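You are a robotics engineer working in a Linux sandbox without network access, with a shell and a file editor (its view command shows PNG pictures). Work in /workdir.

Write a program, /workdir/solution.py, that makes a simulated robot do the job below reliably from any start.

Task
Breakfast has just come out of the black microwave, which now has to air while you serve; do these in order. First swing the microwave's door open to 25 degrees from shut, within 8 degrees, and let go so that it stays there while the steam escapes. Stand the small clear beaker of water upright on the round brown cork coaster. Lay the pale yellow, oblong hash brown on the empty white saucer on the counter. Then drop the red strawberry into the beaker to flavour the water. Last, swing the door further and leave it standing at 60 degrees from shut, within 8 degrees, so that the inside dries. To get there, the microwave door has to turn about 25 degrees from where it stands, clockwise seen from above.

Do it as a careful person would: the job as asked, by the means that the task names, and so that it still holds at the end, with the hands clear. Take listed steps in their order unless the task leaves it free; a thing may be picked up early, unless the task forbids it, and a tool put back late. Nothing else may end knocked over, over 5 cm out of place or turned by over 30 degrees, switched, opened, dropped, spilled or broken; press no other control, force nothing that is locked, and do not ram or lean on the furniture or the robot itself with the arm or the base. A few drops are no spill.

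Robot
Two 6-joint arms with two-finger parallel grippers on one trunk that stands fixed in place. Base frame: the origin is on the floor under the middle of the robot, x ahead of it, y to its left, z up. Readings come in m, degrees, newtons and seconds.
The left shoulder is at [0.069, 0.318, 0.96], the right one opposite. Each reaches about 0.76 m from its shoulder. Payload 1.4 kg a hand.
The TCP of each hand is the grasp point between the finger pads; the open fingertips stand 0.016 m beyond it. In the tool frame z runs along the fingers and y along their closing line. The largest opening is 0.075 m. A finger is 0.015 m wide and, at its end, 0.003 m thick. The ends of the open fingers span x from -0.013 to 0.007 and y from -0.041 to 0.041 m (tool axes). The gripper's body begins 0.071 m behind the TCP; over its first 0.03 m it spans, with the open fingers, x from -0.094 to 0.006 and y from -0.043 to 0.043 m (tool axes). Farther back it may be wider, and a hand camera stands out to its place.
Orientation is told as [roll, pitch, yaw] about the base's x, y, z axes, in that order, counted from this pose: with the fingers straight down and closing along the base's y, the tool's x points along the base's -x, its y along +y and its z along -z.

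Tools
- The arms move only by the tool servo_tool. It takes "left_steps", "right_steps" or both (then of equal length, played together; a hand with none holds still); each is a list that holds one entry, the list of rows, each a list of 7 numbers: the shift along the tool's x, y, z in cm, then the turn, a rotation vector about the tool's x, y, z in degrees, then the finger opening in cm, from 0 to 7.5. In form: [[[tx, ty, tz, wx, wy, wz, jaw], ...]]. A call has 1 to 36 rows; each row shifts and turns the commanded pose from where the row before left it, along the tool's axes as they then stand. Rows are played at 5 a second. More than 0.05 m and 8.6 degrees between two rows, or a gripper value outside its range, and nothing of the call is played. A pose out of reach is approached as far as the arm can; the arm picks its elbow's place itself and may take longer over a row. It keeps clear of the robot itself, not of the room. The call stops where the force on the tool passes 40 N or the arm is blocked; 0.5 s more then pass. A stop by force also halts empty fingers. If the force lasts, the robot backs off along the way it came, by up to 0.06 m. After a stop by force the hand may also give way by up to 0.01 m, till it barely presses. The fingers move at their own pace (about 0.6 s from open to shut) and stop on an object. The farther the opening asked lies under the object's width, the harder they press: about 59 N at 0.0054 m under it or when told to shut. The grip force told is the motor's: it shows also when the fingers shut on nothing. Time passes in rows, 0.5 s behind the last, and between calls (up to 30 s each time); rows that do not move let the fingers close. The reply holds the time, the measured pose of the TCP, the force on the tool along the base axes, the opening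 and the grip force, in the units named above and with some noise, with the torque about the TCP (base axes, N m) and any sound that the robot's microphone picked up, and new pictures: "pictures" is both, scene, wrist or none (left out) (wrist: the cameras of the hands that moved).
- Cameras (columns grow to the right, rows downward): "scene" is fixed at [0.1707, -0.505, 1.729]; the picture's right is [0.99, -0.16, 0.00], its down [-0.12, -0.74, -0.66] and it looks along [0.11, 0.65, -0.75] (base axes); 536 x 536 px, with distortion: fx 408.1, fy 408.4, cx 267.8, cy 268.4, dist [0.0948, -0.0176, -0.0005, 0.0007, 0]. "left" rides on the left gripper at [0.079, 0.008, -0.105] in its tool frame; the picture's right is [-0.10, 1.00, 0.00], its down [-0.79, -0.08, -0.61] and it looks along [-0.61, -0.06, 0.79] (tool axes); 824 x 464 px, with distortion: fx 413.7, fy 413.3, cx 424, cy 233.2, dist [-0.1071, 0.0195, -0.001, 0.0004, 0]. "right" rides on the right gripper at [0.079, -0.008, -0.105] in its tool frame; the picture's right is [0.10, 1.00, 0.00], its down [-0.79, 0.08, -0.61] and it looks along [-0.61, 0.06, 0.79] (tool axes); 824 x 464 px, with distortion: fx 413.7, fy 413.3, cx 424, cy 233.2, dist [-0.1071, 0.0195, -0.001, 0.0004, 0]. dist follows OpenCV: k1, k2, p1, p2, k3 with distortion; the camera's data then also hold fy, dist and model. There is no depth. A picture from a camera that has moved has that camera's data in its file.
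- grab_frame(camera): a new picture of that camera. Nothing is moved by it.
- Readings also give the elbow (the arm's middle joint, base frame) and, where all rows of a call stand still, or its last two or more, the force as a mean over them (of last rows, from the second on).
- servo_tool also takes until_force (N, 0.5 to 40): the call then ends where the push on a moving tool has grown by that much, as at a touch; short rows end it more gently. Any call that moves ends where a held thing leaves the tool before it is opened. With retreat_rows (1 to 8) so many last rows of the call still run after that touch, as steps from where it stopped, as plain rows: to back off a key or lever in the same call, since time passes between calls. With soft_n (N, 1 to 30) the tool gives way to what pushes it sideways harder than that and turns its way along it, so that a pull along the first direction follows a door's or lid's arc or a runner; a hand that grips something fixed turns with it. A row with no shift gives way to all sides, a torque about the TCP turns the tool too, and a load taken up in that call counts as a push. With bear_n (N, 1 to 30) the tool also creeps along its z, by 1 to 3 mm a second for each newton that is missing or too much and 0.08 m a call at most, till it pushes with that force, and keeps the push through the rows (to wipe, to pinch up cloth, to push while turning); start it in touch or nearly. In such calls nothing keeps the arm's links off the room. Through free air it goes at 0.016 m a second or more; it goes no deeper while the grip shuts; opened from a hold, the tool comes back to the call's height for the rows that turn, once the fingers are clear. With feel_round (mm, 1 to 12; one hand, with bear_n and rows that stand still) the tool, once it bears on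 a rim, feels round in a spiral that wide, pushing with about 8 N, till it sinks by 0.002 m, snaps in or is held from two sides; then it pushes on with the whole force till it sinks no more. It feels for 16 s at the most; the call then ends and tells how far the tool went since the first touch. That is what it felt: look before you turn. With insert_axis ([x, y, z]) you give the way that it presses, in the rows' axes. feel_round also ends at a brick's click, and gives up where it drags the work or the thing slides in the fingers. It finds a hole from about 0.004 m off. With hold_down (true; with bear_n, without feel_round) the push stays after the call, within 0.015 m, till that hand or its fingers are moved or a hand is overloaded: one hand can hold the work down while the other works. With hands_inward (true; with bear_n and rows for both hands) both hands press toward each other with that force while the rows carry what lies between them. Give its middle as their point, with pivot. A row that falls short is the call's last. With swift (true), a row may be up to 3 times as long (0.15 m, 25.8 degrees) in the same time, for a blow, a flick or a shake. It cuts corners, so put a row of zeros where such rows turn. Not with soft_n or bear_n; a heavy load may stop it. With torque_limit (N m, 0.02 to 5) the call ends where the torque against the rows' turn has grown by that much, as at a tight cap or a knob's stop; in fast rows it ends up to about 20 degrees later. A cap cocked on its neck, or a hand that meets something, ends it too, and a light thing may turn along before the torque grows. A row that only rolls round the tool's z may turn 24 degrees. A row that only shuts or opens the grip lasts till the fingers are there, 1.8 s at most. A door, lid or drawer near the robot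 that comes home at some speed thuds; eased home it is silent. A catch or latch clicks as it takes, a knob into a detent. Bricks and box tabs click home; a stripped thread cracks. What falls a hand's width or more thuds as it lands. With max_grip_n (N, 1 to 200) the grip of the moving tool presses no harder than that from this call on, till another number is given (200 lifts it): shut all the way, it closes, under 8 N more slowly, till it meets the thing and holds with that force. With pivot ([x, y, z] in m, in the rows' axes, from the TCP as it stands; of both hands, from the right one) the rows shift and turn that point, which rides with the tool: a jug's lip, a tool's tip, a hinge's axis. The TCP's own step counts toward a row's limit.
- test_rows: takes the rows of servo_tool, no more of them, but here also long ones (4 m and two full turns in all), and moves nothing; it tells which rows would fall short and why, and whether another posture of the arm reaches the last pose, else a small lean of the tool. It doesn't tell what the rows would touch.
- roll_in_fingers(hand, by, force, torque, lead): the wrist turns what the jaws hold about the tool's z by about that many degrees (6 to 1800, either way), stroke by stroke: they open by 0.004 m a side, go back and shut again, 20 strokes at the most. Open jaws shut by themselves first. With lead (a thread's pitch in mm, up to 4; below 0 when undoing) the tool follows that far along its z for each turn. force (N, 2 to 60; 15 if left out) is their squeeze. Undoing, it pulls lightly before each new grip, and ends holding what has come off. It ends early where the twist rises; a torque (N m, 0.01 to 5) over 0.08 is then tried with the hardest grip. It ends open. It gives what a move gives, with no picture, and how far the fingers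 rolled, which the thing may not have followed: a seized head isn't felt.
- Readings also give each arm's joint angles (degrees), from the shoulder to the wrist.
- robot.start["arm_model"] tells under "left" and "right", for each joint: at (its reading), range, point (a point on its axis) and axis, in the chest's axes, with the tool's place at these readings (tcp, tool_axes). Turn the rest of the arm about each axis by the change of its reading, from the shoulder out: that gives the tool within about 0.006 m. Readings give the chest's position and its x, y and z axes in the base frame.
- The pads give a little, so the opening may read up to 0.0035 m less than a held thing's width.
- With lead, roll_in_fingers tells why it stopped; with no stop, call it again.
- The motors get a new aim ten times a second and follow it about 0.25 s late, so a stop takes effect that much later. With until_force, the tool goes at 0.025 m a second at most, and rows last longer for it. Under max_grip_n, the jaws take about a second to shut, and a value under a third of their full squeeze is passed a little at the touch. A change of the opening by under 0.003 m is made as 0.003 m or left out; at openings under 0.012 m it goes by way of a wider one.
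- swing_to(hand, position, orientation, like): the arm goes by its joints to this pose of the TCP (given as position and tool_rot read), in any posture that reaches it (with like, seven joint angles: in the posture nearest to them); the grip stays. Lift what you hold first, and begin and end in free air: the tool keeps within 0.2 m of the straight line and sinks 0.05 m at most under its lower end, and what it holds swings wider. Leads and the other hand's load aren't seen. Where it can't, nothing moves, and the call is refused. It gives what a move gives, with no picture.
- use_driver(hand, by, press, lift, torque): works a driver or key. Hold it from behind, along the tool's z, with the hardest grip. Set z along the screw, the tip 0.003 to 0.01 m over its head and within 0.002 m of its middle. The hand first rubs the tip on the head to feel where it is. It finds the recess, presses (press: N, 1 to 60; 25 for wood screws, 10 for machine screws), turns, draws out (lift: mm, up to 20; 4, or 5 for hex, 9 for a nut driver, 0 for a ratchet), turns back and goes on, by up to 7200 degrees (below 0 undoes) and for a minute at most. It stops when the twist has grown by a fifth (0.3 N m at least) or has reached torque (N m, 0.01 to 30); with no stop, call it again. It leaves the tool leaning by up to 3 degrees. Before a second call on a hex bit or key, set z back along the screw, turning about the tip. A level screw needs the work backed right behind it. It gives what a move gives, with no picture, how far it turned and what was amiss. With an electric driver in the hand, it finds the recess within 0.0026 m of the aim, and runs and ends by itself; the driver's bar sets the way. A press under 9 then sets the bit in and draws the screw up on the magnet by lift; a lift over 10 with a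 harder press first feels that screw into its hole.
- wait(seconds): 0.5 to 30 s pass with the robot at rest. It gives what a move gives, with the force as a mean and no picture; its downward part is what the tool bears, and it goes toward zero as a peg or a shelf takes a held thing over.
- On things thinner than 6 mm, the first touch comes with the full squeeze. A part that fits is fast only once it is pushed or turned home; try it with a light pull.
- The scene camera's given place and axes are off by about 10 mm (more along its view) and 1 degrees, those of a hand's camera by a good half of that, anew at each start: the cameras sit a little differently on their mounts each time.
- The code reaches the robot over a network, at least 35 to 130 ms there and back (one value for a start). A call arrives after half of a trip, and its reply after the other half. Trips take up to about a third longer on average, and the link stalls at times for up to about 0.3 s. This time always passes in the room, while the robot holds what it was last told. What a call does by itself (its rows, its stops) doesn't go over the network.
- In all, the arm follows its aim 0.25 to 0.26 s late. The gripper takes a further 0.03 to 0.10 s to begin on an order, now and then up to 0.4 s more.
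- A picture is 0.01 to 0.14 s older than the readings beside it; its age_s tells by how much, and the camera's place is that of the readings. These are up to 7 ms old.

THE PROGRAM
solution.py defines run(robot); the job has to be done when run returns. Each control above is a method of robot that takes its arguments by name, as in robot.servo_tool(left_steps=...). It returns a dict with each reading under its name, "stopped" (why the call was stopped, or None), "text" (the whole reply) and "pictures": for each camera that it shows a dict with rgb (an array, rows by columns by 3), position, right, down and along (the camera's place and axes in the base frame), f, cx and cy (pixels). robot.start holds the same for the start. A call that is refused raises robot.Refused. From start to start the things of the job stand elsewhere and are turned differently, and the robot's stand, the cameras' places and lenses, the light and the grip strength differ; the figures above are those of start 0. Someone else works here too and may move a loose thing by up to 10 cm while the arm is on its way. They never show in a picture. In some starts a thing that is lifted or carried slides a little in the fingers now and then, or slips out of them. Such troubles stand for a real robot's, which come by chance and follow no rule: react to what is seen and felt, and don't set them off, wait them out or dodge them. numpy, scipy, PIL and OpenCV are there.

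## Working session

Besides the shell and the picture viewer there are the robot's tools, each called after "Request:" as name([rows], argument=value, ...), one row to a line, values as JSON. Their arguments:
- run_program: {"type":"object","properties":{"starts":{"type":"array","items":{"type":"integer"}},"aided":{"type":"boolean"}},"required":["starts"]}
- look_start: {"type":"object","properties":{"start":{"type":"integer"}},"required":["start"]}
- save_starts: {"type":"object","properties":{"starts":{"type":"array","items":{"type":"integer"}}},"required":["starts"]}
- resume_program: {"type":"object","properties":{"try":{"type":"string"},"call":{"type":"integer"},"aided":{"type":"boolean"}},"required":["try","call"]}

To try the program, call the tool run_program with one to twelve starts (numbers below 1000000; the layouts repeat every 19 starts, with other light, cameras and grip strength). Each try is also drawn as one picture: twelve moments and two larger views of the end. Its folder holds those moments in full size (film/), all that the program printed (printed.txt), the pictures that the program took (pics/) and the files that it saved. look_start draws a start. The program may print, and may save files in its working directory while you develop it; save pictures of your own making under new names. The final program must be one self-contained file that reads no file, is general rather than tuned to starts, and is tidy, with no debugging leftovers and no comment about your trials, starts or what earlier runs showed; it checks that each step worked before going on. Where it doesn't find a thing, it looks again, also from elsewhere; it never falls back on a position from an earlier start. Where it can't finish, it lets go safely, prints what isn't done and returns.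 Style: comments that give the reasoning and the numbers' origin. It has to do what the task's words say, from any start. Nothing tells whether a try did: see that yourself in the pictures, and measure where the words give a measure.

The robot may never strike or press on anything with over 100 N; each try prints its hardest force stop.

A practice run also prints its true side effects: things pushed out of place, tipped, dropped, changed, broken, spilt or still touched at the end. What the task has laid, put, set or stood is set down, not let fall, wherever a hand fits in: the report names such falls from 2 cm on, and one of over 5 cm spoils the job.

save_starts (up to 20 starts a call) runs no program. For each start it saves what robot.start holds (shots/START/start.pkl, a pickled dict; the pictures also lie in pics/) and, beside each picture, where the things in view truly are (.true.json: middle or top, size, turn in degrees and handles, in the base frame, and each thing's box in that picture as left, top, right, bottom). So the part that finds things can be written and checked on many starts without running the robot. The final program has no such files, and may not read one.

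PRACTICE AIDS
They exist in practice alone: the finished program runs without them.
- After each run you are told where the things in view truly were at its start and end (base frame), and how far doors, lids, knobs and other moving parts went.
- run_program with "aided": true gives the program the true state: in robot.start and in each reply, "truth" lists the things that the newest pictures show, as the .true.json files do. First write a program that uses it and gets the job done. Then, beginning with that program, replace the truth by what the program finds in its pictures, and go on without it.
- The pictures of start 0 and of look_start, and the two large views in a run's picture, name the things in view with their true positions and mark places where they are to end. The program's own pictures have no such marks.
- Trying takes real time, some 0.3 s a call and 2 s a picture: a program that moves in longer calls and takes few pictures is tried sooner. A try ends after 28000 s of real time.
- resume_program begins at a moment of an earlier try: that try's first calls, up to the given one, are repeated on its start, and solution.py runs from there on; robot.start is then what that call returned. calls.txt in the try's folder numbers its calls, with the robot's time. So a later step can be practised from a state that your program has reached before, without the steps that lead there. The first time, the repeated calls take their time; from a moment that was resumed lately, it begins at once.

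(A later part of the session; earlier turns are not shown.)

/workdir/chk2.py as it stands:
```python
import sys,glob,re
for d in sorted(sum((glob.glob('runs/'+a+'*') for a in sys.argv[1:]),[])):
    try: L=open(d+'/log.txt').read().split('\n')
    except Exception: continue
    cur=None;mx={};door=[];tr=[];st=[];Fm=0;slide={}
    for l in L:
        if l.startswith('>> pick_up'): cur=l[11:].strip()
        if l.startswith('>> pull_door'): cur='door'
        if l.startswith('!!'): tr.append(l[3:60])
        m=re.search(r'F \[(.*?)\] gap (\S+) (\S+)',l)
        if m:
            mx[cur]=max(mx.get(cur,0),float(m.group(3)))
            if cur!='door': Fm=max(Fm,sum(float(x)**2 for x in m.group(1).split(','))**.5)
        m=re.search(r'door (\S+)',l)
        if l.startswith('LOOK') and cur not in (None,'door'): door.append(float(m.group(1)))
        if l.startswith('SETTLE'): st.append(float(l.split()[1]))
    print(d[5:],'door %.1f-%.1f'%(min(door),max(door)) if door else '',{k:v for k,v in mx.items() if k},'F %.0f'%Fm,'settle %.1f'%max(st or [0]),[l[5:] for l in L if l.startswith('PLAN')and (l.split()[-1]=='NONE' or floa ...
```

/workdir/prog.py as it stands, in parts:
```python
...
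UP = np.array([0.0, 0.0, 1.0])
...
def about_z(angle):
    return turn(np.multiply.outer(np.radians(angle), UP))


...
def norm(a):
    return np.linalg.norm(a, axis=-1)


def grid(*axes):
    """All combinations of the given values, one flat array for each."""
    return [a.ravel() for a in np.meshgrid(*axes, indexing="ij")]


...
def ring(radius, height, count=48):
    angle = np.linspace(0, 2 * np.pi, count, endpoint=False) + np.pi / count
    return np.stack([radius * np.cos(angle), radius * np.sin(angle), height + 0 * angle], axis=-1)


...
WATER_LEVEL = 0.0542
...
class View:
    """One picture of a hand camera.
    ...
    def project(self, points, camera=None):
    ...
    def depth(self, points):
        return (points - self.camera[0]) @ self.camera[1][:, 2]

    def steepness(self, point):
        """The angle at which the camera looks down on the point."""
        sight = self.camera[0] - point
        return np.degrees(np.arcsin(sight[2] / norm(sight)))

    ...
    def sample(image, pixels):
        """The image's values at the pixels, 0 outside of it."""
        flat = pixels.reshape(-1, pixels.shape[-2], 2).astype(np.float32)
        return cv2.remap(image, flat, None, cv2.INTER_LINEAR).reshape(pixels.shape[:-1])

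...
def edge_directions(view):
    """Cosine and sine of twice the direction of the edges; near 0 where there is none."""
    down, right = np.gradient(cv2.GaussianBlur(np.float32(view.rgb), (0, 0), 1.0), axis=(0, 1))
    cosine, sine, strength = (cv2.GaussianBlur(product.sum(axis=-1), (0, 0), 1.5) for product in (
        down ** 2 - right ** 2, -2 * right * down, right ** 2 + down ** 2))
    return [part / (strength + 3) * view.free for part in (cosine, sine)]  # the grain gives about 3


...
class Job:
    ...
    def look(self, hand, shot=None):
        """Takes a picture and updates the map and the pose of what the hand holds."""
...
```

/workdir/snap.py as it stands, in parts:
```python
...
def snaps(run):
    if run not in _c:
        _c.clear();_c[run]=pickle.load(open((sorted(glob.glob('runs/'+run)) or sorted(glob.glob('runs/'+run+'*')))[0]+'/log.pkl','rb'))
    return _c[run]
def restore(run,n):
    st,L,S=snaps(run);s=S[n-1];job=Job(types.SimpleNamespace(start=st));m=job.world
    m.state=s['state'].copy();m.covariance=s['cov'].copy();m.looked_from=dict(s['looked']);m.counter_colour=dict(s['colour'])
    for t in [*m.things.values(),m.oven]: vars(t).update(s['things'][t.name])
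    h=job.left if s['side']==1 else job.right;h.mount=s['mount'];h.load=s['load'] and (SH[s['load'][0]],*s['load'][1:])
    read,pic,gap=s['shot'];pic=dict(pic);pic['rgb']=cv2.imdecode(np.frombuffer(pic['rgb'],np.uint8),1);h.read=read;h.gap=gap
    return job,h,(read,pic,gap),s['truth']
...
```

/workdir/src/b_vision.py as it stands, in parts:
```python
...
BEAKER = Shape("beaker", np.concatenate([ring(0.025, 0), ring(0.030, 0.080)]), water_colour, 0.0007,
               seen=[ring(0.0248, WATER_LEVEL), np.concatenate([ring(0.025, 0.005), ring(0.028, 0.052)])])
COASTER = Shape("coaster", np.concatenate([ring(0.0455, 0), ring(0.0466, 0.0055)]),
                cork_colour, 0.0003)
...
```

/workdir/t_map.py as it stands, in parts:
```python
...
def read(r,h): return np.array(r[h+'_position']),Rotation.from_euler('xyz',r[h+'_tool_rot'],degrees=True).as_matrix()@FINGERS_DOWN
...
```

```bash
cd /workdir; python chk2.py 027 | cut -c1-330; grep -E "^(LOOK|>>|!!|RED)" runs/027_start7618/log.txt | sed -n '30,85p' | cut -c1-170
```

```text
027_start7601 door 23.3-23.9 {'door': 38.8, 'beaker': 16.8, 'hash brown': 3.2, 'strawberry': 2.1} F 16 settle 11.5 ['hash brown 5.2 left [ 0.    0.   10.   -6.   -0.01]', 'strawberry 6.2 right [180 -24  30 -18   0]'] [] END 823s
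027_start7603 door 24.4-24.8 {'door': 35.2, 'beaker': 17.9, 'hash brown': 7.6, 'strawberry': 2.3} F 17 settle 9.4 ['hash brown 8.6 left [ 0.  0. -5.  6.  0.]', 'hash brown 8.4 left [ 0.  0. -5.  6.  0.]', 'hash brown 8.4 left [ 0.  0. -5.  6.  0.]', 'hash brown 8.3 left [ 0.  0. -5.  6.  0.]'] [] END 1101s
027_start7606 door 23.5-24.3 {'door': 37.5, 'beaker': 16.1, 'hash brown': 3.0, 'strawberry': 4.7} F 14 settle 10.9 ['hash brown 12.3 left [ 0.    0.   -5.   -6.    0.01]', 'hash brown 11.5 left [ 0.    0.   -5.   -6.    0.01]', 'hash brown 10.8 left [ 0.    0.   -5.   -6.    0.01]', 'hash brown 11.2 left [ 0.    0.   -5.   -6.  
027_start7611 door 22.8-23.2 {'door': 36.4, 'beaker': 15.9, 'hash brown': 3.8, 'strawberry': 2.5} F 14 settle 8.6 [] [] END 812s
027_start7612 door 23.0-23.4 {'door': 33.9, 'beaker': 16.8, 'hash brown': 3.6, 'strawberry': 2.4} F 9 settle 7.8 [] [] END 795s
027_start7614 door 23.4-25.0 {'door': 39.3, 'beaker': 14.8, 'hash brown': 5.1, 'strawberry': 2.7} F 11 settle 10.2 ['hash brown 6.3 left [ 0.  0. 15. -6.  0.]'] [] END 857s
027_start7615 door 24.2-24.7 {'door': 34.9, 'beaker': 17.8, 'hash brown': 3.4, 'strawberry': 2.3} F 9 settle 9.8 ['hash brown 10.3 left [ 0.    0.   -5.    0.    0.01]', 'hash brown 10.0 left [ 0.    0.   -5.    0.    0.01]', 'hash brown 10.2 left [ 0.    0.   -5.    0.    0.01]', 'hash brown 9.7 left [ 0.    0.   -5.    0.    0
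027_start7618 door 24.6-25.2 {'door': 35.2, 'beaker': 15.9, 'hash brown': 3.4, 'strawberry': 2.1} F 12 settle 9.7 ['hash brown 6.9 left [ 0. -8. 30.  0.  0.]'] [] END 2500s
>> let_go 
>> confirm 
LOOK 22 l lev 0.8470 door 24.8 sauc v0.9 s1.00 f0.2 x1| hash v1.0 s0.91 f1.0 x7|  
>> pick_up strawberry
LOOK 23 l lev 0.8473 door 24.7 coas v0.4 s1.00 f1.0 x0| stra v1.0 s1.00 f1.0 x1| beak v0.4 s0.83 f0.5 x1|  
LOOK 24 l lev 0.8475 door 24.7 coas v0.4 s1.00 f1.0 x1| stra v1.0 s1.00 f1.0 x1|  
LOOK 25 l lev 0.8476 door 24.7 coas v0.4 s1.00 f1.0 x0| stra v1.0 s1.00 f1.0 x0|  
LOOK 26 l lev 0.8476 door 24.7 coas v0.3 s1.00 f1.0 x2|  HELD strawberry [ 0.9 -1.4 20.1] rot [ -0.  -0. -16.] v0.7 s0.93 true []
>> set_down 
LOOK 27 l lev 0.8476 door 24.7 coas v0.3 s1.00 f0.9 x2| beak v0.8 s0.93 f0.4 x5|  HELD strawberry [ 0.9 -1.4 20.1] rot [ -0.  -0. -16.] v0.6 s0.95 true []
>> let_go 
>> confirm 
LOOK 28 l lev 0.8476 door 24.7 coas v0.4 s1.00 f0.9 x5| LOST ['strawberry', 'beaker'] 
>> inspect 
LOOK 29 l lev 0.8476 door 24.7 coas v0.8 s0.73 f0.5 x1| LOST ['strawberry', 'beaker'] 
LOOK 30 l lev 0.8475 door 24.7 coas v1.0 s0.77 f0.5 x0| sauc v0.8 s0.98 f0.6 x2| hash v1.0 s0.91 f1.0 x3| LOST ['strawberry', 'beaker'] 
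LOOK 31 l lev 0.8476 door 24.7 coas v0.8 s0.78 f0.6 x3| stra v1.0 s0.77 f0.8 x1| LOST ['beaker'] 
>> inspect 
LOOK 32 l lev 0.8477 door 24.6 coas v0.9 s0.83 f0.6 x0| stra v1.0 s0.78 f0.8 x8| LOST ['beaker'] 
LOOK 33 l lev 0.8478 door 24.6 coas v0.9 s0.73 f0.6 x1| stra v1.0 s0.78 f0.9 x0| LOST ['beaker'] 
LOOK 34 l lev 0.8478 door 24.6 coas v0.8 s0.83 f0.6 x0| LOST ['strawberry', 'beaker'] 
LOOK 35 l lev 0.8478 door 24.8 sauc v0.9 s0.86 f0.7 x2| hash v1.0 s1.00 f1.0 x1| door v0.6 s0.66 f0.6 x1| LOST ['strawberry', 'beaker'] 
LOOK 36 l lev 0.8478 door 24.9 coas v1.0 s0.77 f0.6 x1| sauc v0.9 s0.87 f0.5 x1| hash v1.0 s0.97 f1.0 x1| LOST ['strawberry', 'beaker'] 
LOOK 37 l lev 0.8479 door 24.9 coas v1.0 s0.75 f0.6 x0| sauc v0.8 s0.96 f0.2 x7| hash v0.8 s0.82 f1.0 x1| door v0.3 s0.78 f0.8 x0| LOST ['strawberry', 'beaker'] 
LOOK 38 l lev 0.8479 door 24.9 coas v1.0 s0.78 f0.5 x0| sauc v1.0 s0.86 f0.5 x0| hash v1.0 s0.88 f1.0 x3| LOST ['strawberry', 'beaker'] 
LOOK 39 l lev 0.8479 door 24.9  LOST ['strawberry', 'beaker'] 
LOOK 40 l lev 0.8480 door 24.8 sauc v0.6 s0.75 f0.6 x4| hash v0.8 s1.00 f1.0 x1| door v0.6 s0.66 f0.7 x0| LOST ['strawberry', 'beaker'] 
LOOK 41 l lev 0.8479 door 24.8 sauc v1.0 s0.77 f0.5 x6| hash v1.0 s1.00 f1.0 x1| LOST ['strawberry', 'beaker'] 
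LOOK 42 l lev 0.8479 door 24.8 coas v1.0 s0.75 f0.5 x0| sauc v1.0 s0.93 f0.2 x3| hash v1.0 s1.00 f1.0 x3| door v0.4 s0.78 f0.8 x2| LOST ['strawberry', 'beaker'] 
LOOK 43 l lev 0.8478 door 24.8 coas v1.0 s0.73 f0.5 x0| sauc v1.0 s0.86 f0.4 x1| hash v1.0 s0.92 f1.0 x2| LOST ['strawberry', 'beaker'] 
LOOK 44 l lev 0.8478 door 24.8 coas v0.4 s0.81 f0.4 x1| LOST ['strawberry', 'beaker'] 
LOOK 45 r lev 0.8477 door 24.8 coas v1.0 s0.78 f0.6 x0| sauc v0.5 s0.94 f0.1 x3| hash v1.0 s0.83 f0.9 x16| LOST ['strawberry', 'beaker'] 
LOOK 46 r lev 0.8476 door 24.8 coas v1.0 s0.77 f0.6 x0| sauc v0.4 s0.93 f0.4 x2| hash v0.9 s0.78 f1.0 x4| LOST ['strawberry', 'beaker'] 
LOOK 47 r lev 0.8476 door 24.8 coas v1.0 s0.77 f0.6 x1| sauc v0.3 s1.00 f0.4 x1| hash v0.5 s0.81 f1.0 x12| LOST ['strawberry', 'beaker'] 
LOOK 48 r lev 0.8475 door 24.9 coas v1.0 s0.78 f0.6 x1| sauc v0.4 s0.86 f0.1 x2| hash v1.0 s0.91 f0.9 x5| door v0.4 s0.89 f0.7 x1| LOST ['strawberry', 'beaker'] 
LOOK 49 r lev 0.8474 door 24.9 coas v1.0 s0.77 f0.6 x0| hash v0.6 s0.81 f0.9 x8| door v0.5 s0.68 f0.7 x2| LOST ['strawberry', 'beaker'] 
LOOK 50 r lev 0.8473 door 24.9 coas v1.0 s0.77 f0.6 x2| sauc v0.5 s0.97 f0.2 x1| hash v1.0 s0.78 f1.0 x10| LOST ['strawberry', 'beaker'] 
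>> inspect 
LOOK 51 l lev 0.8474 door 24.9 coas v0.7 s0.63 f0.4 x1| stra v1.0 s0.81 f0.9 x0| LOST ['beaker'] 
>> inspect 
LOOK 52 l lev 0.8474 door 24.9 coas v0.7 s0.85 f0.6 x8| stra v1.0 s0.78 f0.8 x6| LOST ['beaker'] 
LOOK 53 l lev 0.8474 door 24.9 coas v0.9 s0.87 f0.6 x1| stra v1.0 s0.88 f0.9 x0| LOST ['beaker'] 
LOOK 54 l lev 0.8473 door 24.9 coas v0.8 s0.69 f0.5 x1| sauc v0.7 s0.91 f0.5 x2| hash v1.0 s0.88 f1.0 x8| LOST ['strawberry', 'beaker'] 
LOOK 55 l lev 0.8473 door 24.9 sauc v0.9 s0.86 f0.7 x1| hash v1.0 s1.00 f1.0 x0| door v0.7 s0.62 f0.6 x0| LOST ['strawberry', 'beaker'] 
LOOK 56 l lev 0.8473 door 24.9 coas v1.0 s0.77 f0.6 x2| sauc v0.9 s0.86 f0.5 x1| hash v1.0 s1.00 f1.0 x1| door v0.5 s0.56 f0.6 x0| LOST ['strawberry', 'beaker'] 
LOOK 57 l lev 0.8473 door 24.9 coas v1.0 s0.75 f0.6 x0| sauc v0.8 s0.93 f0.1 x5| hash v0.8 s0.78 f1.0 x4| door v0.3 s0.78 f0.8 x0| LOST ['strawberry', 'beaker'] 
LOOK 58 l lev 0.8472 door 24.9 coas v1.0 s0.78 f0.5 x0| sauc v1.0 s0.89 f0.6 x1| hash v1.0 s0.94 f1.0 x2| LOST ['strawberry', 'beaker'] 
LOOK 59 l lev 0.8472 door 24.9  LOST ['strawberry', 'beaker'] 
LOOK 60 l lev 0.8472 door 24.9 sauc v0.6 s0.79 f0.6 x2| hash v0.7 s1.00 f1.0 x1| door v0.6 s0.65 f0.7 x1| LOST ['strawberry', 'beaker'] 
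LOOK 61 l lev 0.8472 door 24.9 sauc v1.0 s0.77 f0.4 x4| hash v1.0 s1.00 f1.0 x1| LOST ['strawberry', 'beaker'] 
LOOK 62 l lev 0.8472 door 24.9 coas v1.0 s0.75 f0.5 x1| sauc v0.9 s0.97 f0.2 x3| hash v1.0 s0.98 f1.0 x3| door v0.4 s0.74 f0.8 x1| LOST ['strawberry', 'beaker'] 
LOOK 63 l lev 0.8472 door 24.9 coas v1.0 s0.70 f0.5 x0| sauc v1.0 s0.91 f0.4 x1| hash v1.0 s0.89 f1.0 x1| stra v1.0 s0.81 f0.8 x0| LOST ['beaker'] 
LOOK 64 l lev 0.8472 door 24.9  LOST ['strawberry', 'beaker'] 
LOOK 65 r lev 0.8471 door 24.9 coas v1.0 s0.78 f0.6 x0| sauc v0.5 s0.97 f0.1 x3| hash v1.0 s0.92 f0.9 x19| LOST ['strawberry', 'beaker'] 
LOOK 66 r lev 0.8470 door 24.9 coas v1.0 s0.77 f0.6 x0| sauc v0.4 s0.96 f0.3 x3| hash v0.9 s0.76 f1.0 x3| LOST ['strawberry', 'beaker'] 
LOOK 67 r lev 0.8470 door 24.9 coas v1.0 s0.77 f0.6 x0| sauc v0.3 s1.00 f0.5 x2| hash v0.5 s0.86 f1.0 x8| LOST ['strawberry', 'beaker'] 
```

```bash
cd /workdir && sed -n '/    def open_view/,$p' src/c_map.py
```

```text
    def open_view(self, side, read, mount, picture, gap):
        """Prepares a picture taken at the read pose of the tool."""
        local = self.arm_slots[side][-6:]
        kept = self.fading(side, *read)
        self.state[local] *= kept
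        self.covariance[local, :] *= kept
        self.covariance[:, local] *= kept
        # The small extra stands for friction and for the picture being a little old.
        self.covariance[local, local] += 1 - kept ** 2 + 0.03
        self.looked_from[side] = read
        matrix = self.error_matrix(side, *read)[0]

        def camera_at(state):
            error = matrix @ state[self.arm_slots[side]]
            axes = turn(error[:3]) @ read[1]
            return read[0] + error[3:] + axes @ mount[0], axes @ mount[1]

        view = View(picture, gap, side, camera_at)
        view.camera = camera_at(self.state)
        view.mask_hand(mount)
        x, y = grid(np.arange(0.32, 0.48, 0.006), np.arange(-0.25, 0.75, 0.006))
        counter = np.stack([x, y, self.level + 0 * x], axis=-1)
        for thing in self.standing():
            counter = counter[norm((counter - self.place(thing.shape))[:, :2])
                              > thing.shape.radius + 0.01]
        self.counter_colour.setdefault(side, view.take_colours(counter, self.counter_colour.get(side)))
        return view

    def absorb(self, sighting):
        """Iterated Kalman update with an outline; returns False if it fails the gate."""
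        view, shape = sighting.view, sighting.shape
        thing = self.things.get(shape, self.oven)
        used = np.concatenate([[0], self.arm_slots[view.side], thing.slot])
        noise = sighting.tolerance ** 2 * max(len(sighting.local) / self.POINTS_PER_OUTLINE, 1)

        def residuals(state):
            return sighting.residuals(*self.pose(shape, state), view.camera_at(state))

        state = self.state
        for _ in range(3):
            now = residuals(state)
            slopes = np.zeros((len(now), len(state)))
            for index, nudged in zip(used, state + 1e-5 * np.eye(len(state))[used]):
                slopes[:, index] = (residuals(nudged) - now) / 1e-5
            cross = self.covariance @ slopes.T
            expected = slopes @ cross + noise * np.eye(len(now))
            weights = np.linalg.solve(expected, slopes @ (state - self.state) - now)
            state = self.state + cross @ weights
        surprise = weights @ slopes @ cross @ weights
        if surprise > self.GATE:
            return False
        self.state = state
        self.covariance = self.covariance - cross @ np.linalg.solve(expected, cross.T)
        self.covariance = (self.covariance + self.covariance.T) / 2
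        view.camera = view.camera_at(state)
        view.matched = True
        return True

    def hidden(self, view, shape):
        """Mask of the known things that stand before this one; flat dishes hide nothing."""
        def distance(other):
            return norm(self.place(other) + other.height * UP - view.camera[0])

        mask = np.zeros(view.free.shape, np.uint8)
        if shape in self.things:
            for other in self.standing():
                if other.shape not in (shape, *DISHES) and (
                        not self.things[shape].known or distance(other.shape) < distance(shape)
                        or (shape in DISHES and other.lift > 0)):
                    mask |= view.cover(self.points(other.shape))
        return cv2.dilate(mask, np.ones((5, 5)))

    def sight(self, view, shape, position, headings, **options):
        """The best outline near the position, of those begun at the given headings."""
        spread = SEARCH_SPREAD * [1, 1, 1, 1, 1, len(shape.headings) > 1]
        hidden = self.hidden(view, shape)
        sightings = [Sighting(view, shape, position, about_z(heading), spread, hidden, **options)
                     for heading in headings]
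        return max(sightings, key=lambda sighting: sighting.merit)

    def follow(self, view, thing):
        """Finds a known thing where it is expected, or marks it as lost if it plainly isn't."""
        shape = thing.shape
        sighting = self.sight(view, shape, self.place(shape), [self.heading(thing)])
        if shape is STRAWBERRY and sighting.convincing(0.8, 0.4):
            # Seen end on, the berry is round: such a view may have got its heading wrong,
            # and may itself only overrule a heading that fits much worse.
            other = self.sight(view, shape, sighting.position, shape.headings)
            turned = norm(turn_between(other.axes, self.pose(shape)[1])) > 0.5
            sight = other.position - view.camera[0]
            end_on = abs(sight @ other.axes[:, 0]) > 0.6 * norm(sight)
            if turned and other.merit > sighting.merit + (0.2 if end_on else 0.06):
                self.put(thing, self.place(shape), heading_of(other.axes), 0.006)
                sighting = other
        # Past a load only a short piece of outline shows, and then nearly all of it has to fit.
        fits = sighting.convincing(0.35, 0.6) or sighting.convincing(0.2, 0.9)
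        thing.fresh = fits and self.absorb(sighting)
        # The berry is red in any shade, and so small that clutter has edges to fit it.
        if not thing.fresh and sighting.visible >= 0.35 and shape is not STRAWBERRY:
            shaded = self.sight(view, shape, self.place(shape), [self.heading(thing)], by_colour=False)
            thing.fresh = shaded.convincing(0.35, 0.6) and self.absorb(shaded)
        return sighting

    def discover(self, view, thing, support):
        """Searches the whole picture for a thing that is new, lost or not where it was."""
        shape = thing.shape
        places = [place + self.lift_at(shape, place) * UP for place in likely_places(view, shape, self.level)
                  if view.steepness(place) > 24]
        # These places are good to about 0.01 m, which is many pixels from nearby.
        sightings = [self.sight(view, shape, place, shape.headings,
                                reach=int(np.clip(0.01 * view.picture["f"] / view.depth(place), 12, 30)))
                     for place in places]
        sightings = [sighting for sighting in sightings if sighting.convincing(0.7, support)]
        if not sightings:
            return
        best = max(sightings, key=lambda sighting: sighting.merit)
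        if thing.known:
            # It may be where it was, and only the arm's error was larger than expected.
            same = self.sight(view, shape, best.position, [self.heading(thing)])
            if same.convincing(0.7, 0.6) and self.absorb(same):
                thing.fresh = True
                return
        before = self.state.copy(), self.covariance.copy(), thing.known, thing.lift
        self.put(thing, best.position, heading_of(best.axes), 0.05)
        thing.lift = self.lift_at(shape, best.position)
        thing.fresh = self.absorb(best)
        if not thing.fresh:
            self.state, self.covariance, thing.known, thing.lift = before

    def lift_at(self, shape, position):
        """Height above the counter of what would carry the shape at the position."""
        for dish, reach, height in ((COASTER, COASTER.radius, COASTER.height),
                                    (SAUCER, 0.04, IN_SAUCER)):
            if shape not in DISHES and self.things[dish].known \
                    and norm((position - self.place(dish))[:2]) < reach:
                return height
        return 0.0

    def in_beaker(self, view):
        """Whether the view shows the strawberry's red on the water's surface, where it floats.

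        It shows from above only, for the beaker's wall washes the red out.
        """
        water = view.cover(BEAKER.parts[0] + self.place(BEAKER)) * view.free
        red = (view.channels[1] > 0.35) & (view.channels[2] > -0.25)
        share = (red * water).sum() / max(water.sum(), 500)
        return share > 0.03  # the berry makes 0.1 to 0.45 of it, things behind the beaker under 0.005

    def door_doubt(self):
        return np.sqrt(self.covariance[self.oven.slot[3], self.oven.slot[3]])

    def sight_handle(self, view):
        """The handle, where it stands bright before the black door, or None."""
        if self.oven.known:
            doubt = 3 * self.door_doubt()
            # From nearby, the arm's error alone can shift the bar by its own width.
            angles, aside = grid(np.linspace(-doubt, doubt, 1 + 2 * int(doubt / 0.4)),
                                 np.linspace(-0.015, 0.015, 13))
            axes = about_z(self.heading(self.oven) - self.door_angle - angles)
            hinges = self.place(OVEN) + aside[:, None] * axes[..., 1]
            # The nearer to what is expected, the likelier.
            weights = 1 - 0.2 * (angles / max(doubt, 1)) ** 2 - 0.1 * (aside / 0.015) ** 2
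        else:
            # The door is shut at first and faces the robot roughly, somewhere at its left.
            feet = grid(np.arange(0.3, 0.6, 0.006), np.arange(0.3, 0.7, 0.003), [self.level])
            hinges = np.stack(feet, axis=-1) - HANDLE_AT
            axes = np.broadcast_to(np.eye(3), (len(hinges), 3, 3))
            weights = front_merit(view, hinges)
        merit = weights * bar_merit(view, hinges, axes)
        best = merit.argmax()
        if merit[best] > 0.1:  # a plain bar gives 0.5
            spread = SEARCH_SPREAD * [1, 1, 1, 1, 1, 0]
            return Sighting(view, HANDLE, hinges[best], axes[best], spread, reach=9)
        return None

    def sight_door(self, view):
        """The dark outline of the door (while shut, of the whole box) that fits best."""
        shape = OVEN if self.door_angle < 1 else DOOR
        hinge, axes = self.pose(shape)
        count = int(2.5 * self.door_doubt() / 1.5)  # 1.5 degrees move the free edge by 0.01 m
        spread = SEARCH_SPREAD * [1, 1, 1, 0, 0, 0.08]
        return max((Sighting(view, shape, hinge, about_z(1.5 * step) @ axes, spread, reach=16)
                    for step in range(-count, count + 1)), key=lambda sighting: sighting.merit)

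    def follow_microwave(self, view):
        """Measures the door's angle by its handle and by its outline."""
        oven = self.oven
        if not oven.known and view.camera[0][1] < 0.2:  # from far aside, its distance can't be told
            return
        handle = self.sight_handle(view)
        if handle and handle.convincing(0.3 if oven.known else 0.6, 0.7):
            if not oven.known:
                self.reset(oven.slot, [*handle.position[:2], 0, 0], [0.05, 0.05, 4.0, 0.0])
            oven.fresh = self.absorb(handle)
            oven.known = oven.known or oven.fresh
        if oven.known:
            body = self.sight_door(view)
            if body.convincing(0.15 if oven.fresh else 0.25, 0.55):
                oven.fresh = (self.absorb(body) and self.door_doubt() < 1.2) or oven.fresh

    def take_in(self, view):
        """Updates the map with all that the picture shows."""
        for thing in [*self.things.values(), self.oven]:
            thing.fresh = False
            if thing.known:  # half a millimetre for what the shape's model gets wrong
                self.covariance[thing.slot[:2], thing.slot[:2]] += 0.0005 ** 2
        loose = [thing for thing in self.things.values() if not thing.held]
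        missed = []
        for thing in loose:
            # Seen more flatly than this, a dish is a sliver that fits any bright line.
            if thing.known and view.steepness(self.place(thing.shape)) > 17:
                sighting = self.follow(view, thing)
                if sighting.visible > 0.7 and sighting.filled < 0.2:
                    missed.append(thing)
        for thing in loose:
            if not thing.fresh:  # it takes more to move a thing whose place isn't seen empty
                self.discover(view, thing, 0.72 if thing in missed or not thing.known else 0.85)
        for thing in missed:
            if not thing.fresh:  # once more, now that the other things have fixed the camera
                sighting = self.follow(view, thing)
                thing.known = thing.fresh or sighting.visible <= 0.7 or sighting.filled >= 0.2
        berry = self.things[STRAWBERRY]
        if berry.handled and not berry.held:
            berry.held = self.things[BEAKER].known and self.in_beaker(view)
        self.follow_microwave(view)
        view.scores.clear()
```

```bash
cd /workdir && cat ov.py; sed -n 1,128p src/b_vision.py | grep -n -i -A14 "def water_colour\|def beaker_colour\|^BEAKER" | head -70; python - <<'E'
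import cv2,numpy as np
ims=[cv2.imread('runs/027_start7618/ov_%02d.jpg'%n) for n in (27,28,29,31)]
cv2.imwrite('v/a.png',np.vstack([np.hstack(ims[:2]),np.hstack(ims[2:])]))
E
```

```text
"""ov.py RUN n n n ... -> v/a.png"""
import sys,glob
from dev import *
run=glob.glob('runs/'+sys.argv[1]+'*')[0];ns=sys.argv[2:]
cols=3 if len(ns)>6 else 2
sheet([cv2.imread('%s/ov_%02d.jpg'%(run,int(n)))[...,::-1] for n in ns],'v/a.png',cols,.58 if cols==3 else .8)
56:def water_colour(light, red, blue):
57-    return china_colour(light, red, blue, typical=0.14)
58-
59-
60-def steel_colour(light, red, blue):
61-    return ramp(light, -1.5, -0.4)
62-
63-
64-def black_colour(light, red, blue):
65-    return ramp(light, -0.5, -1.7)
66-
67-
68-class Shape:
69-    """rough is how far (m) the outline in a picture may lie off the model's.
70-
--
85:BEAKER = Shape("beaker", np.concatenate([ring(0.025, 0), ring(0.030, 0.080)]), water_colour, 0.0007,
86-               seen=[ring(0.0248, WATER_LEVEL), np.concatenate([ring(0.025, 0.005), ring(0.028, 0.052)])])
87-COASTER = Shape("coaster", np.concatenate([ring(0.0455, 0), ring(0.0466, 0.0055)]),
88-                cork_colour, 0.0003)
89-# The saucer's underside merges with its shadow, so only the rim counts.
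90-SAUCER = Shape("saucer", np.concatenate([ring(0.030, 0), ring(0.0625, 0.0242)]), china_colour, 0.0005,
91-               seen=[ring(0.0625, 0.0242)])
92-HASH_BROWN = Shape("hash brown",
93-                   np.concatenate([rounded_oblong(0.0805, 0.0555, 0.018, z) for z in (0.003, 0.013)]
94-                                  + [rounded_oblong(0.075, 0.050, 0.015, z) for z in (0, 0.016)]),
95-                   potato_colour, 0.0006, range(0, 180, 45))
96-STRAWBERRY = Shape("strawberry", berry_shape(), berry_colour, 0.0006, range(0, 360, 60))
97-IN_SAUCER = 0.013  # this high above the counter the hash brown rests in the saucer
98-DISHES = (COASTER, SAUCER)
99-LOOSE_THINGS = (COASTER, SAUCER, HASH_BROWN, STRAWBERRY, BEAKER)
```

View /workdir/v/a.png

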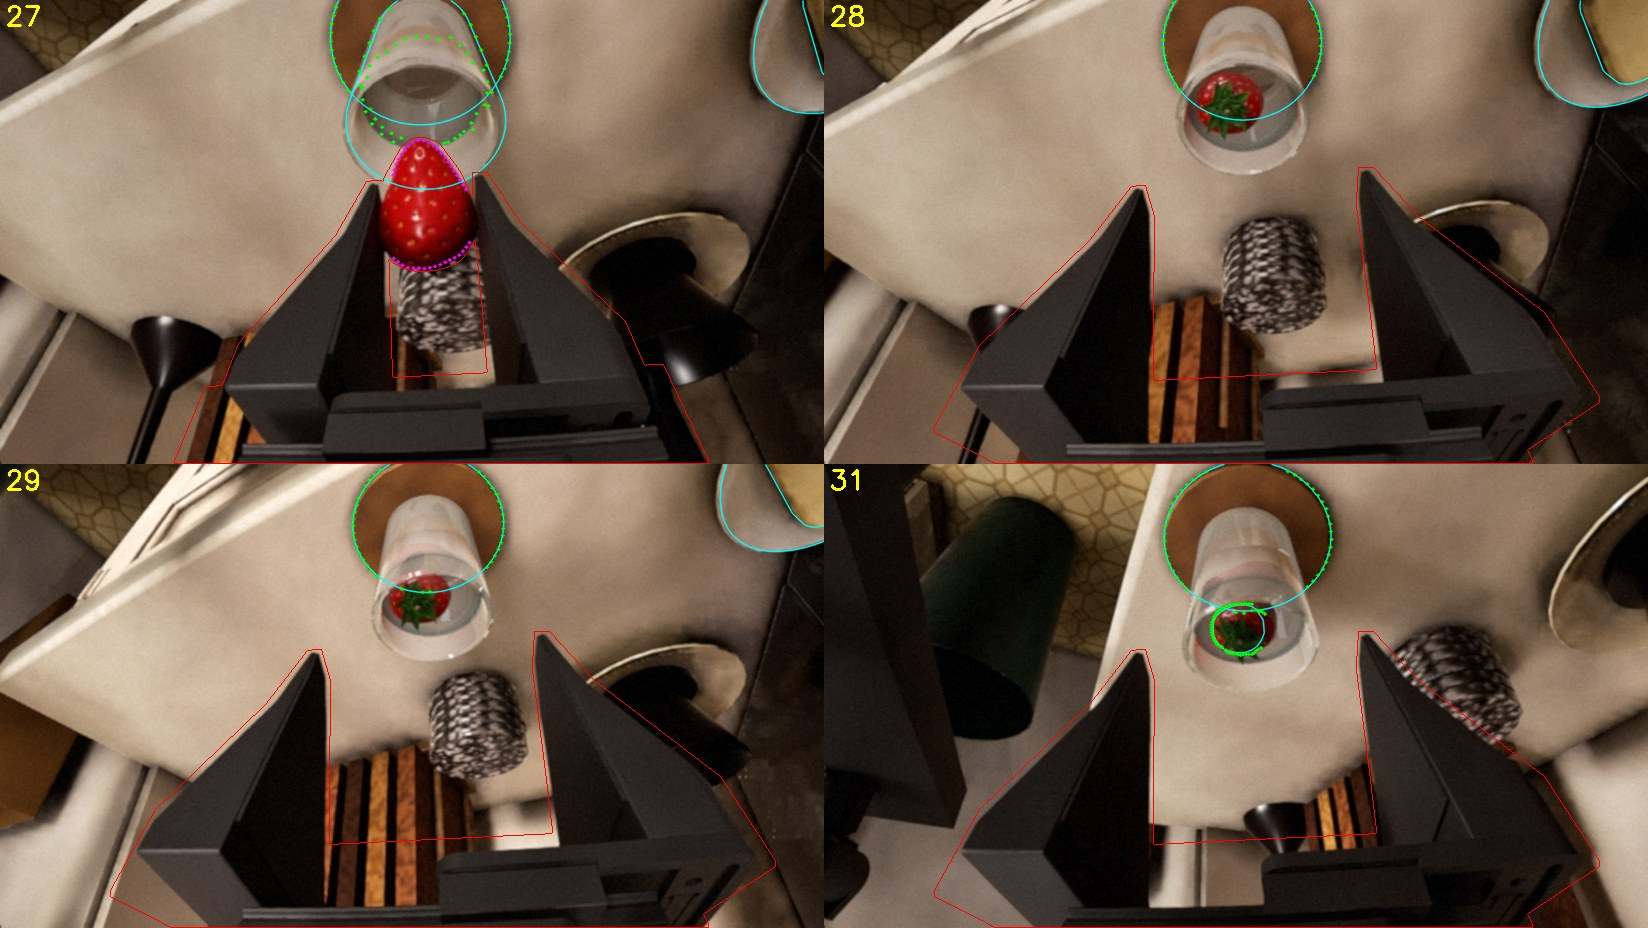

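```bash
cd /workdir && sed -n 28,58p src/b_vision.py; sed -n 1,60p src/c_map.py | grep -n -A22 "^class Thing"; python - <<'E'
import re,glob,numpy as np
o=[]
for f in sorted(glob.glob('runs/02[1-7]_*/log.txt')):
    t=open(f).read();v=[float(x) for x in re.findall(r'beak v\S+ s\S+ f(\S+) ',t)]
    if v: o.append('%s %.1f/%.1f n%d L%d'%(f[5:-8].replace('start',''),np.median(v),min(v),len(v),len(re.findall(r"LOST \[[^\]]*beaker",t))))
print(' | '.join(o))
E
```

```text
def ramp(value, zero, one):
    return np.clip((value - zero) / (one - zero), 0, 1)


def cork_colour(light, red, blue):
    return ramp(red, 0.0, 0.36) * ramp(red, 0.9, 0.7)  # cork is at 0.36, the berry above 1


def potato_colour(light, red, blue):
    return ramp(blue, 0.0, -0.27) * ramp(red, 0.28, 0.18)  # yellow lacks blue, but isn't red


def berry_colour(light, red, blue):
    """Deep red or leaf green; the closing fills the neutral seam between the two."""
    leaf = ramp(red, -0.1, -0.35) * ramp(blue, 0.05, -0.15)  # in warm light black lacks red, but not blue
    score = np.maximum(ramp(red, 0.2, 1.0) * ramp(blue, -0.6, -0.35), leaf)
    return cv2.morphologyEx(score, cv2.MORPH_CLOSE, cv2.getStructuringElement(cv2.MORPH_ELLIPSE, (7, 7)))


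def china_colour(light, red, blue, typical=0.085):
    """China is bluer than the beige counter by the typical amount, and it isn't dark."""
    pale = blue - 0.7 * red - 0.25 * np.clip(light, -0.5, 0.15)  # shade is warmer, by this slope
    bright = ramp(cv2.erode(light, np.ones((3, 3))), -1.2, -0.8)
    return (np.clip(pale / typical, -0.6, 1.8) + 0.6) * bright - 0.6


def water_colour(light, red, blue):
    return china_colour(light, red, blue, typical=0.14)

7:class Thing:
8-    """What is known of a thing; slot indexes its x, y and heading in the filter's state."""
9-
10-    def __init__(self, shape, slot):
11-        self.shape, self.slot, self.name = shape, slot, shape.name
12-        self.known = False  # whether the state holds its place
13-        self.held = False  # by a hand or, the strawberry, by the beaker
14-        self.fresh = False  # whether the newest picture showed it
15-        self.handled = False  # whether a hand has had it
16-        self.lift = 0.0  # of its foot above the counter
17-
18-    @property
19-    def located(self):
20-        return self.known or self.held
21-
22-
23-class Map:
24-    """Kalman filter over the counter's height, both arms' errors and the things' places."""
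25-    # Outline points of one thing share their errors (blur, shadow, a rough model), so all of
26-    # them together count as this many measurements.
27-    POINTS_PER_OUTLINE = 8
28-    # A sighting that needs the state changed by over 5 standard deviations shows a moved thing.
29-    GATE = 25.0
021_1 0.6/-0.2 n16 L2 | 021_12 0.8/0.4 n11 L3 | 021_14 0.6/-0.1 n14 L3 | 021_15 0.7/0.1 n15 L3 | 021_6 0.5/-0.4 n13 L4 | 022_1900 0.7/0.5 n11 L2 | 022_1902 0.5/0.0 n11 L3 | 022_1903 0.6/-0.1 n18 L3 | 022_1904 0.8/0.3 n12 L3 | 022_1905 0.5/-0.3 n12 L3 | 022_1909 0.5/-0.1 n11 L3 | 023_1901 0.5/0.4 n6 L4 | 023_1906 0.9/0.6 n6 L2 | 023_1907 0.7/0.2 n13 L2 | 023_1908 0.8/0.7 n5 L2 | 023_1910 0.8/0.5 n8 L3 | 023_1911 0.8/0.7 n5 L3 | 023_1912 1.1/0.8 n7 L3 | 023_1913 0.7/0.6 n6 L3 | 023_1914 0.8/0.6 n5 L3 | 023_1916 1.1/0.9 n7 L3 | 023_1917 0.7/0.6 n5 L4 | 023_1918 1.3/1.1 n8 L3 | 024_3808 0.6/0.3 n14 L4 | 024_3810 0.5/-0.2 n13 L3 | 024_3811 0.7/0.2 n74 L2 | 024_3813 0.9/0.1 n15 L3 | 024_3816 0.5/-0.0 n10 L5 | 024_3817 0.5/0.2 n10 L4 | 024_3818 0.4/-0.1 n11 L4 | 025_5701 0.7/0.1 n10 L4 | 025_5703 0.7/-0.2 n19 L3 | 025_5706 0.6/-0.1 n15 L2 | 025_5711 0.5/-0.1 n16 L19 | 025_5712 0.7/-0.1 n26 L3 | 025_5714 0.6/-0.1 n12 L5 | 025_5715 0.8/0.3 n10 L7 | 025_5718 0.7/-0.1 n15 L2 | 026_12 0.9/0.4 n11 L3 | 026_1904 0.9/0.7 n12 L3 | 026_3811 1.0/0.6 n13 L2 | 026_5706 0.6/0.2 n13 L2 | 026_5711 0.5/0.4 n6 L5 | 026_5715 0.9/0.8 n8 L7 | 027_7601 0.4/-0.3 n7 L7 | 027_7603 0.5/-0.4 n20 L3 | 027_7606 0.5/-0.1 n13 L5 | 027_7611 0.6/-0.2 n14 L3 | 027_7612 0.8/0.4 n13 L3 | 027_7614 0.7/-0.0 n13 L3 | 027_7615 0.6/0.1 n17 L5 | 027_7618 0.5/0.2 n10 L156
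```

```bash
cd /workdir && grep -n "def sample" -A12 src/b_vision.py; grep -n "def project" -A16 src/b_vision.py; grep -n "def steepness" -A6 src/b_vision.py; grep -n "^def ring" -A5 src/*.py; cat > t_glass.py <<'E'
"""collect views with the standing beaker's place (later map) for the edge detector"""
from snap import *
import os
def collect():
    out=[]
    for d in sorted(glob.glob('runs/02[2457]_*')):
        run=d[5:]
        try: S=snaps(run)[2]
        except Exception: continue
        if run in('025_start5711',): pass
        N=min(len(S),45)
        info=[]
        for n in range(1,N+1):
            job,h,shot,T=restore(run,n);w=job.world;b=w.things[BEAKER]
            info.append((b.known,b.held,w.place(BEAKER)))
        for n in range(1,N):
            # the map after this look = the next snapshot
            job,h,shot,T=restore(run,n);s=S[n];held=info[n-1][1]
            v=job.look(h,shot);w=job.world
            place=None
            if not held:
                for k in list(range(n,N))+list(range(n-1,-1,-1)):
                    if info[k][1]: 
                        if k==n: place=info[n-1][2];break
                        continue
                    if info[k][0]: place=info[k][2];break
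            pic={k:x for k,x in v.picture.items() if k!='rgb'}
            out.append(dict(run=run,n=n,jpg=cv2.imencode('.png',np.array(v.picture['rgb']))[1],pic=pic,gap=h.gap,side=h.side,camera=v.camera,free=np.packbits(v.free>.5),level=w.level,place=place,held=held,fresh=w.things[BEAKER].fresh,
               coaster=w.place(COASTER) if w.things[COASTER].known else None))
        pickle.dump(out,open('/tmp/glass_%s.pkl'%run,'wb'));out=[];print(run,end=' ',flush=True)
if __name__=='__main__': collect()
E
df -h /tmp | tail -1; (OMP_NUM_THREADS=1 timeout 3000 python t_glass.py > o1.txt 2>&1 &) ; sleep 100; cat o1.txt
```

```text
174:    def sample(image, pixels):
175-        """The image's values at the pixels, 0 outside of it."""
176-        flat = pixels.reshape(-1, pixels.shape[-2], 2).astype(np.float32)
177-        return cv2.remap(image, flat, None, cv2.INTER_LINEAR).reshape(pixels.shape[:-1])
178-
179-    def cover(self, points, camera=None):
180-        """Mask of the convex hull of the points."""
181-        mask = np.zeros(self.rgb.shape[:2], np.uint8)
182-        corners = cv2.convexHull(self.project(points, camera).astype(np.float32))
183-        return cv2.fillConvexPoly(mask, np.round(corners).astype(np.int32), 1)
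184-
185-    def mask_hand(self, mount):
186-        hand = self.cover(RAIL, mount)
152:    def project(self, points, camera=None):
153-        position, axes = camera or self.camera
154-        local = (points - position) @ axes
155-        x, y = np.moveaxis(local[..., :2] / np.maximum(local[..., 2:], 0.005), -1, 0)
156-        k1, k2, p1, p2, _ = self.picture["dist"]
157-        r2 = np.minimum(x * x + y * y, 2.0)  # the lens's polynomial holds inside the picture only
158-        radial = 1 + k1 * r2 + k2 * r2 * r2
159-        x, y = (x * radial + 2 * p1 * x * y + p2 * (r2 + 2 * np.minimum(x * x, 2.0)),
160-                y * radial + 2 * p2 * x * y + p1 * (r2 + 2 * np.minimum(y * y, 2.0)))
161-        pixels = np.stack([self.picture["f"] * x + self.picture["cx"],
162-                           self.picture["fy"] * y + self.picture["cy"]], axis=-1)
163-        return np.clip(pixels, -5000, 5000)
164-
165-    def depth(self, points):
166-        return (points - self.camera[0]) @ self.camera[1][:, 2]
167-
168-    def steepness(self, point):
168:    def steepness(self, point):
169-        """The angle at which the camera looks down on the point."""
170-        sight = self.camera[0] - point
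171-        return np.degrees(np.arcsin(sight[2] / norm(sight)))
172-
173-    @staticmethod
174-    def sample(image, pixels):
src/b_vision.py:7:def ring(radius, height, count=48):
src/b_vision.py-8-    angle = np.linspace(0, 2 * np.pi, count, endpoint=False) + np.pi / count
src/b_vision.py-9-    return np.stack([radius * np.cos(angle), radius * np.sin(angle), height + 0 * angle], axis=-1)
src/b_vision.py-10-
src/b_vision.py-11-
src/b_vision.py-12-def rounded_oblong(length, width, corner, height):
/dev/vda        252G  4.8G   77G   6% /
022_start1900 022_start1902 022_start1903 022_start1904 022_start1905 022_start1909 024_start3808 024_start3810 024_start3811 
```

```bash
cd /workdir && cat > t_glass2.py <<'E'
import sys,glob,pickle,time
from dev import *
from prog import *
def load(f):
    for c in pickle.load(open(f,'rb')):
        v=View(dict(c['pic'],rgb=cv2.imdecode(c['jpg'],1)),c['gap']);v.camera=c['camera'];v.free=np.unpackbits(c['free'])[:464*824].reshape(464,824).astype(np.float32)
        yield c,v
def agreement(v,D,curve):
    px=v.project(curve);st=np.gradient(px,axis=1);tw=2*np.arctan2(st[...,1],st[...,0]);w=norm(st)+1e-9
    al=v.sample(D[0],px)*np.cos(tw)+v.sample(D[1],px)*np.sin(tw)
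    return np.average(al,axis=1,weights=w),np.average(v.sample(v.free,px),axis=1,weights=w)
def parts(v,D,P,n=32):
    off=v.camera[0]-P;d=norm(off[:,:2]);R=np.swapaxes(about_z(np.degrees(np.arctan2(off[:,1],off[:,0]))),1,2)
    c=np.clip((.0235+.075*off[:,2])/d,0,1);s=np.sqrt(1-c*c);sh=np.linspace(.05,.95,n//3)
    side=lambda k:np.stack([np.outer(c,.0235+.006*sh),np.outer(k*s,.0235+.006*sh),np.outer(0*c+1,.08*sh)],-1)
    foot=np.roll(ring(.0235,.001,n),n//4,0)[:n//2]
    cs=[ring(.0248,WATER_LEVEL,n),ring(.0295,.08,n),foot,side(1),side(-1)]
    r=[agreement(v,D,P[:,None]+x@R) for x in cs]
    return np.array([a for a,b in r]).T,np.array([b for a,b in r]).T
W=np.array([.3,.3,.14,.13,.13])
def merit(v,D,P,n=32):
    a,b=parts(v,D,P,n);return (a@W)/np.maximum(b@W,.8),a,b@W
def refine(v,D,P):
    rnd=np.random.default_rng(0)
    for keep,sp in((60,.0015),(30,.0008),(10,.0004)):
        P=P[np.argsort(-merit(v,D,P)[0])[:keep]];P=np.concatenate([P,rnd.normal(np.repeat(P,8,0),[sp,sp,sp/2])])
    m,a,b=merit(v,D,P);i=m.argmax();return m[i],P[i],a[i],b[i]
if __name__=='__main__':
    out=[]
    for f in sorted(glob.glob('/tmp/glass_*.pkl'))[int(sys.argv[1])::2]:
        for c,v in load(f):
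            if c['n']%2 and c['n']>9: continue
            t0=time.time();D=edge_directions(v)
            x,y=grid(np.arange(.29,.64,.003),np.arange(-.33,.52,.003));P=np.stack([x,y,0*x+c['level']],-1)
            if c['coaster'] is not None: P[:,2]+=.0055*(norm((P-c['coaster'])[:,:2])<.0466)
            mid=P+.06*UP;ok=(v.sample(v.free,v.project(mid)[:,None])[:,0]>.5)&(v.depth(mid)>.06) if len(P)<32000 else np.concatenate([(v.sample(v.free,v.project(m_)[None])[0]>.5)&(v.depth(m_)>.06) for m_ in np.array_split(mid,2)])
            P=P[ok]
            if not len(P): continue
            m=np.concatenate([merit(v,D,q,16)[0] for q in np.array_split(P,4) if len(q)])
            near=norm((P-c['place'])[:,:2]) if c['place'] is not None else np.ones(len(P))
            r=dict(run=c['run'],n=c['n'],fresh=c['fresh'],held=c['held'],place=c['place'])
            for key,sel in(('true',near<.012),('false',near>.03)):
                r[key]=refine(v,D,P[sel][np.argsort(-m[sel])[:200]]) if sel.any() else None
            if c['place'] is not None: r['steep']=v.steepness(c['place']);r['dist']=norm(v.camera[0]-c['place'])
            r['t']=time.time()-t0;out.append(r)
    pickle.dump(out,open('/tmp/gres%s.pkl'%sys.argv[1],'wb'))
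E
sleep 200; cat o1.txt; pgrep -f t_glass.py
```

```text
022_start1900 022_start1902 022_start1903 022_start1904 022_start1905 022_start1909 024_start3808 024_start3810 024_start3811 024_start3813 024_start3816 024_start3817 024_start3818 025_start5701 025_start5703 025_start5706 025_start5711 025_start5712 025_start5714 025_start5715 025_start5718 027_start7601 027_start7603 027_start7606 027_start7611 027_start7612 027_start7614 027_start7615 12903
12905
```

```bash
cd /workdir && sleep 15; export OMP_NUM_THREADS=1; (timeout 560 python t_glass2.py 0 > o2.txt 2>&1 & timeout 560 python t_glass2.py 1 > o3.txt 2>&1; wait); tail -3 o2.txt o3.txt; cat > t_glass3.py <<'E'
import pickle,numpy as np
R=pickle.load(open('/tmp/gres0.pkl','rb'))+pickle.load(open('/tmp/gres1.pkl','rb'))
print(len(R),np.mean([r['t'] for r in R]))
T=[r for r in R if r['true'] and r['true'][3]>.75 and r['steep']>24]
t=np.array([r['true'][0] for r in T]);print('true',len(t),np.percentile(t,[0,2,5,10,25,50,90]).round(2),'colour fresh',np.mean([r['fresh'] for r in T]).round(2))
print('low',[(r['run'][9:],r['n'],round(r['true'][0],2),round(r['steep']),round(r['dist'],2)) for r in sorted(T,key=lambda r:r['true'][0])[:14]])
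F=[r for r in R if r['false'] and not r['held']];f=np.array([r['false'][0] for r in F]);print('false',len(f),np.percentile(f,[10,50,90,98,100]).round(2))
print('high',[(r['run'][9:],r['n'],round(r['false'][0],2),r['false'][1][:2].round(2).tolist(),r['false'][2].round(1).tolist()) for r in sorted(F,key=lambda r:-r['false'][0])[:10]])
print('parts',np.mean([r['true'][2] for r in T],0).round(2),np.mean([r['false'][2] for r in F],0).round(2))
e=np.array([r['true'][1]-r['place'] for r in T if r['true'][0]>.5])*1000;print('err',e.mean(0).round(1),e.std(0).round(1))
E
python t_glass3.py | sed 's/np.float..//g'
```

```text
628 0.12599354754587647
true 257 [0.15 0.53 0.59 0.65 0.72 0.76 0.82] colour fresh 0.82
low [('5711', 16, (0.15), 32, (0.36)), ('3811', 28, (0.46), 27, (0.22)), ('5714', 4, (0.52), 32, (0.55)), ('1904', 30, (0.52), 49, (0.24)), ('7614', 28, (0.53), 48, (0.23)), ('3811', 30, (0.53), 35, (0.26)), ('7601', 28, (0.53), 47, (0.24)), ('1905', 28, (0.54), 46, (0.24)), ('3811', 32, (0.55), 35, (0.26)), ('5714', 28, (0.55), 48, (0.23)), ('1900', 28, (0.57), 43, (0.23)), ('7606', 3, (0.58), 28, (0.6)), ('7614', 4, (0.58), 31, (0.55)), ('3813', 28, (0.59), 56, (0.25))]
false 596 [0.3  0.38 0.49 0.59 0.82]
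high [('5711', 16, (0.82), [0.43, 0.13], [0.9, 0.7, 0.9, 0.9, 0.8]), ('5701', 10, (0.72), [0.44, -0.07], [0.8, 0.7, 0.8, 0.2, 0.7]), ('7601', 10, (0.72), [0.45, -0.07], [0.7, 0.7, 0.8, 0.6, 0.6]), ('1900', 10, (0.67), [0.45, -0.06], [0.7, 0.6, 0.8, 0.5, 0.7]), ('1904', 24, (0.62), [0.38, 0.28], [0.6, 0.5, 0.6, 0.8, 0.7]), ('5711', 38, (0.62), [0.4, 0.06], [0.6, 0.4, 0.9, 0.9, 0.1]), ('7606', 10, (0.61), [0.48, -0.13], [0.3, 0.8, 0.7, 0.8, 0.6]), ('3816', 10, (0.61), [0.43, -0.09], [0.5, 0.5, 0.7, 0.0, 0.6]), ('3817', 10, (0.61), [0.48, -0.14], [0.6, 0.5, 0.4, 0.0, 0.7]), ('7603', 26, (0.61), [0.42, 0.18], [0.6, 0.2, 0.8, 0.2, 0.9])]
parts [0.78 0.58 0.72 0.8  0.78] [0.41 0.33 0.36 0.28 0.29]
err [ 0.4 -0.7  0.4] [2.2 2.5 1.2]tail: option used in invalid context -- 3
```

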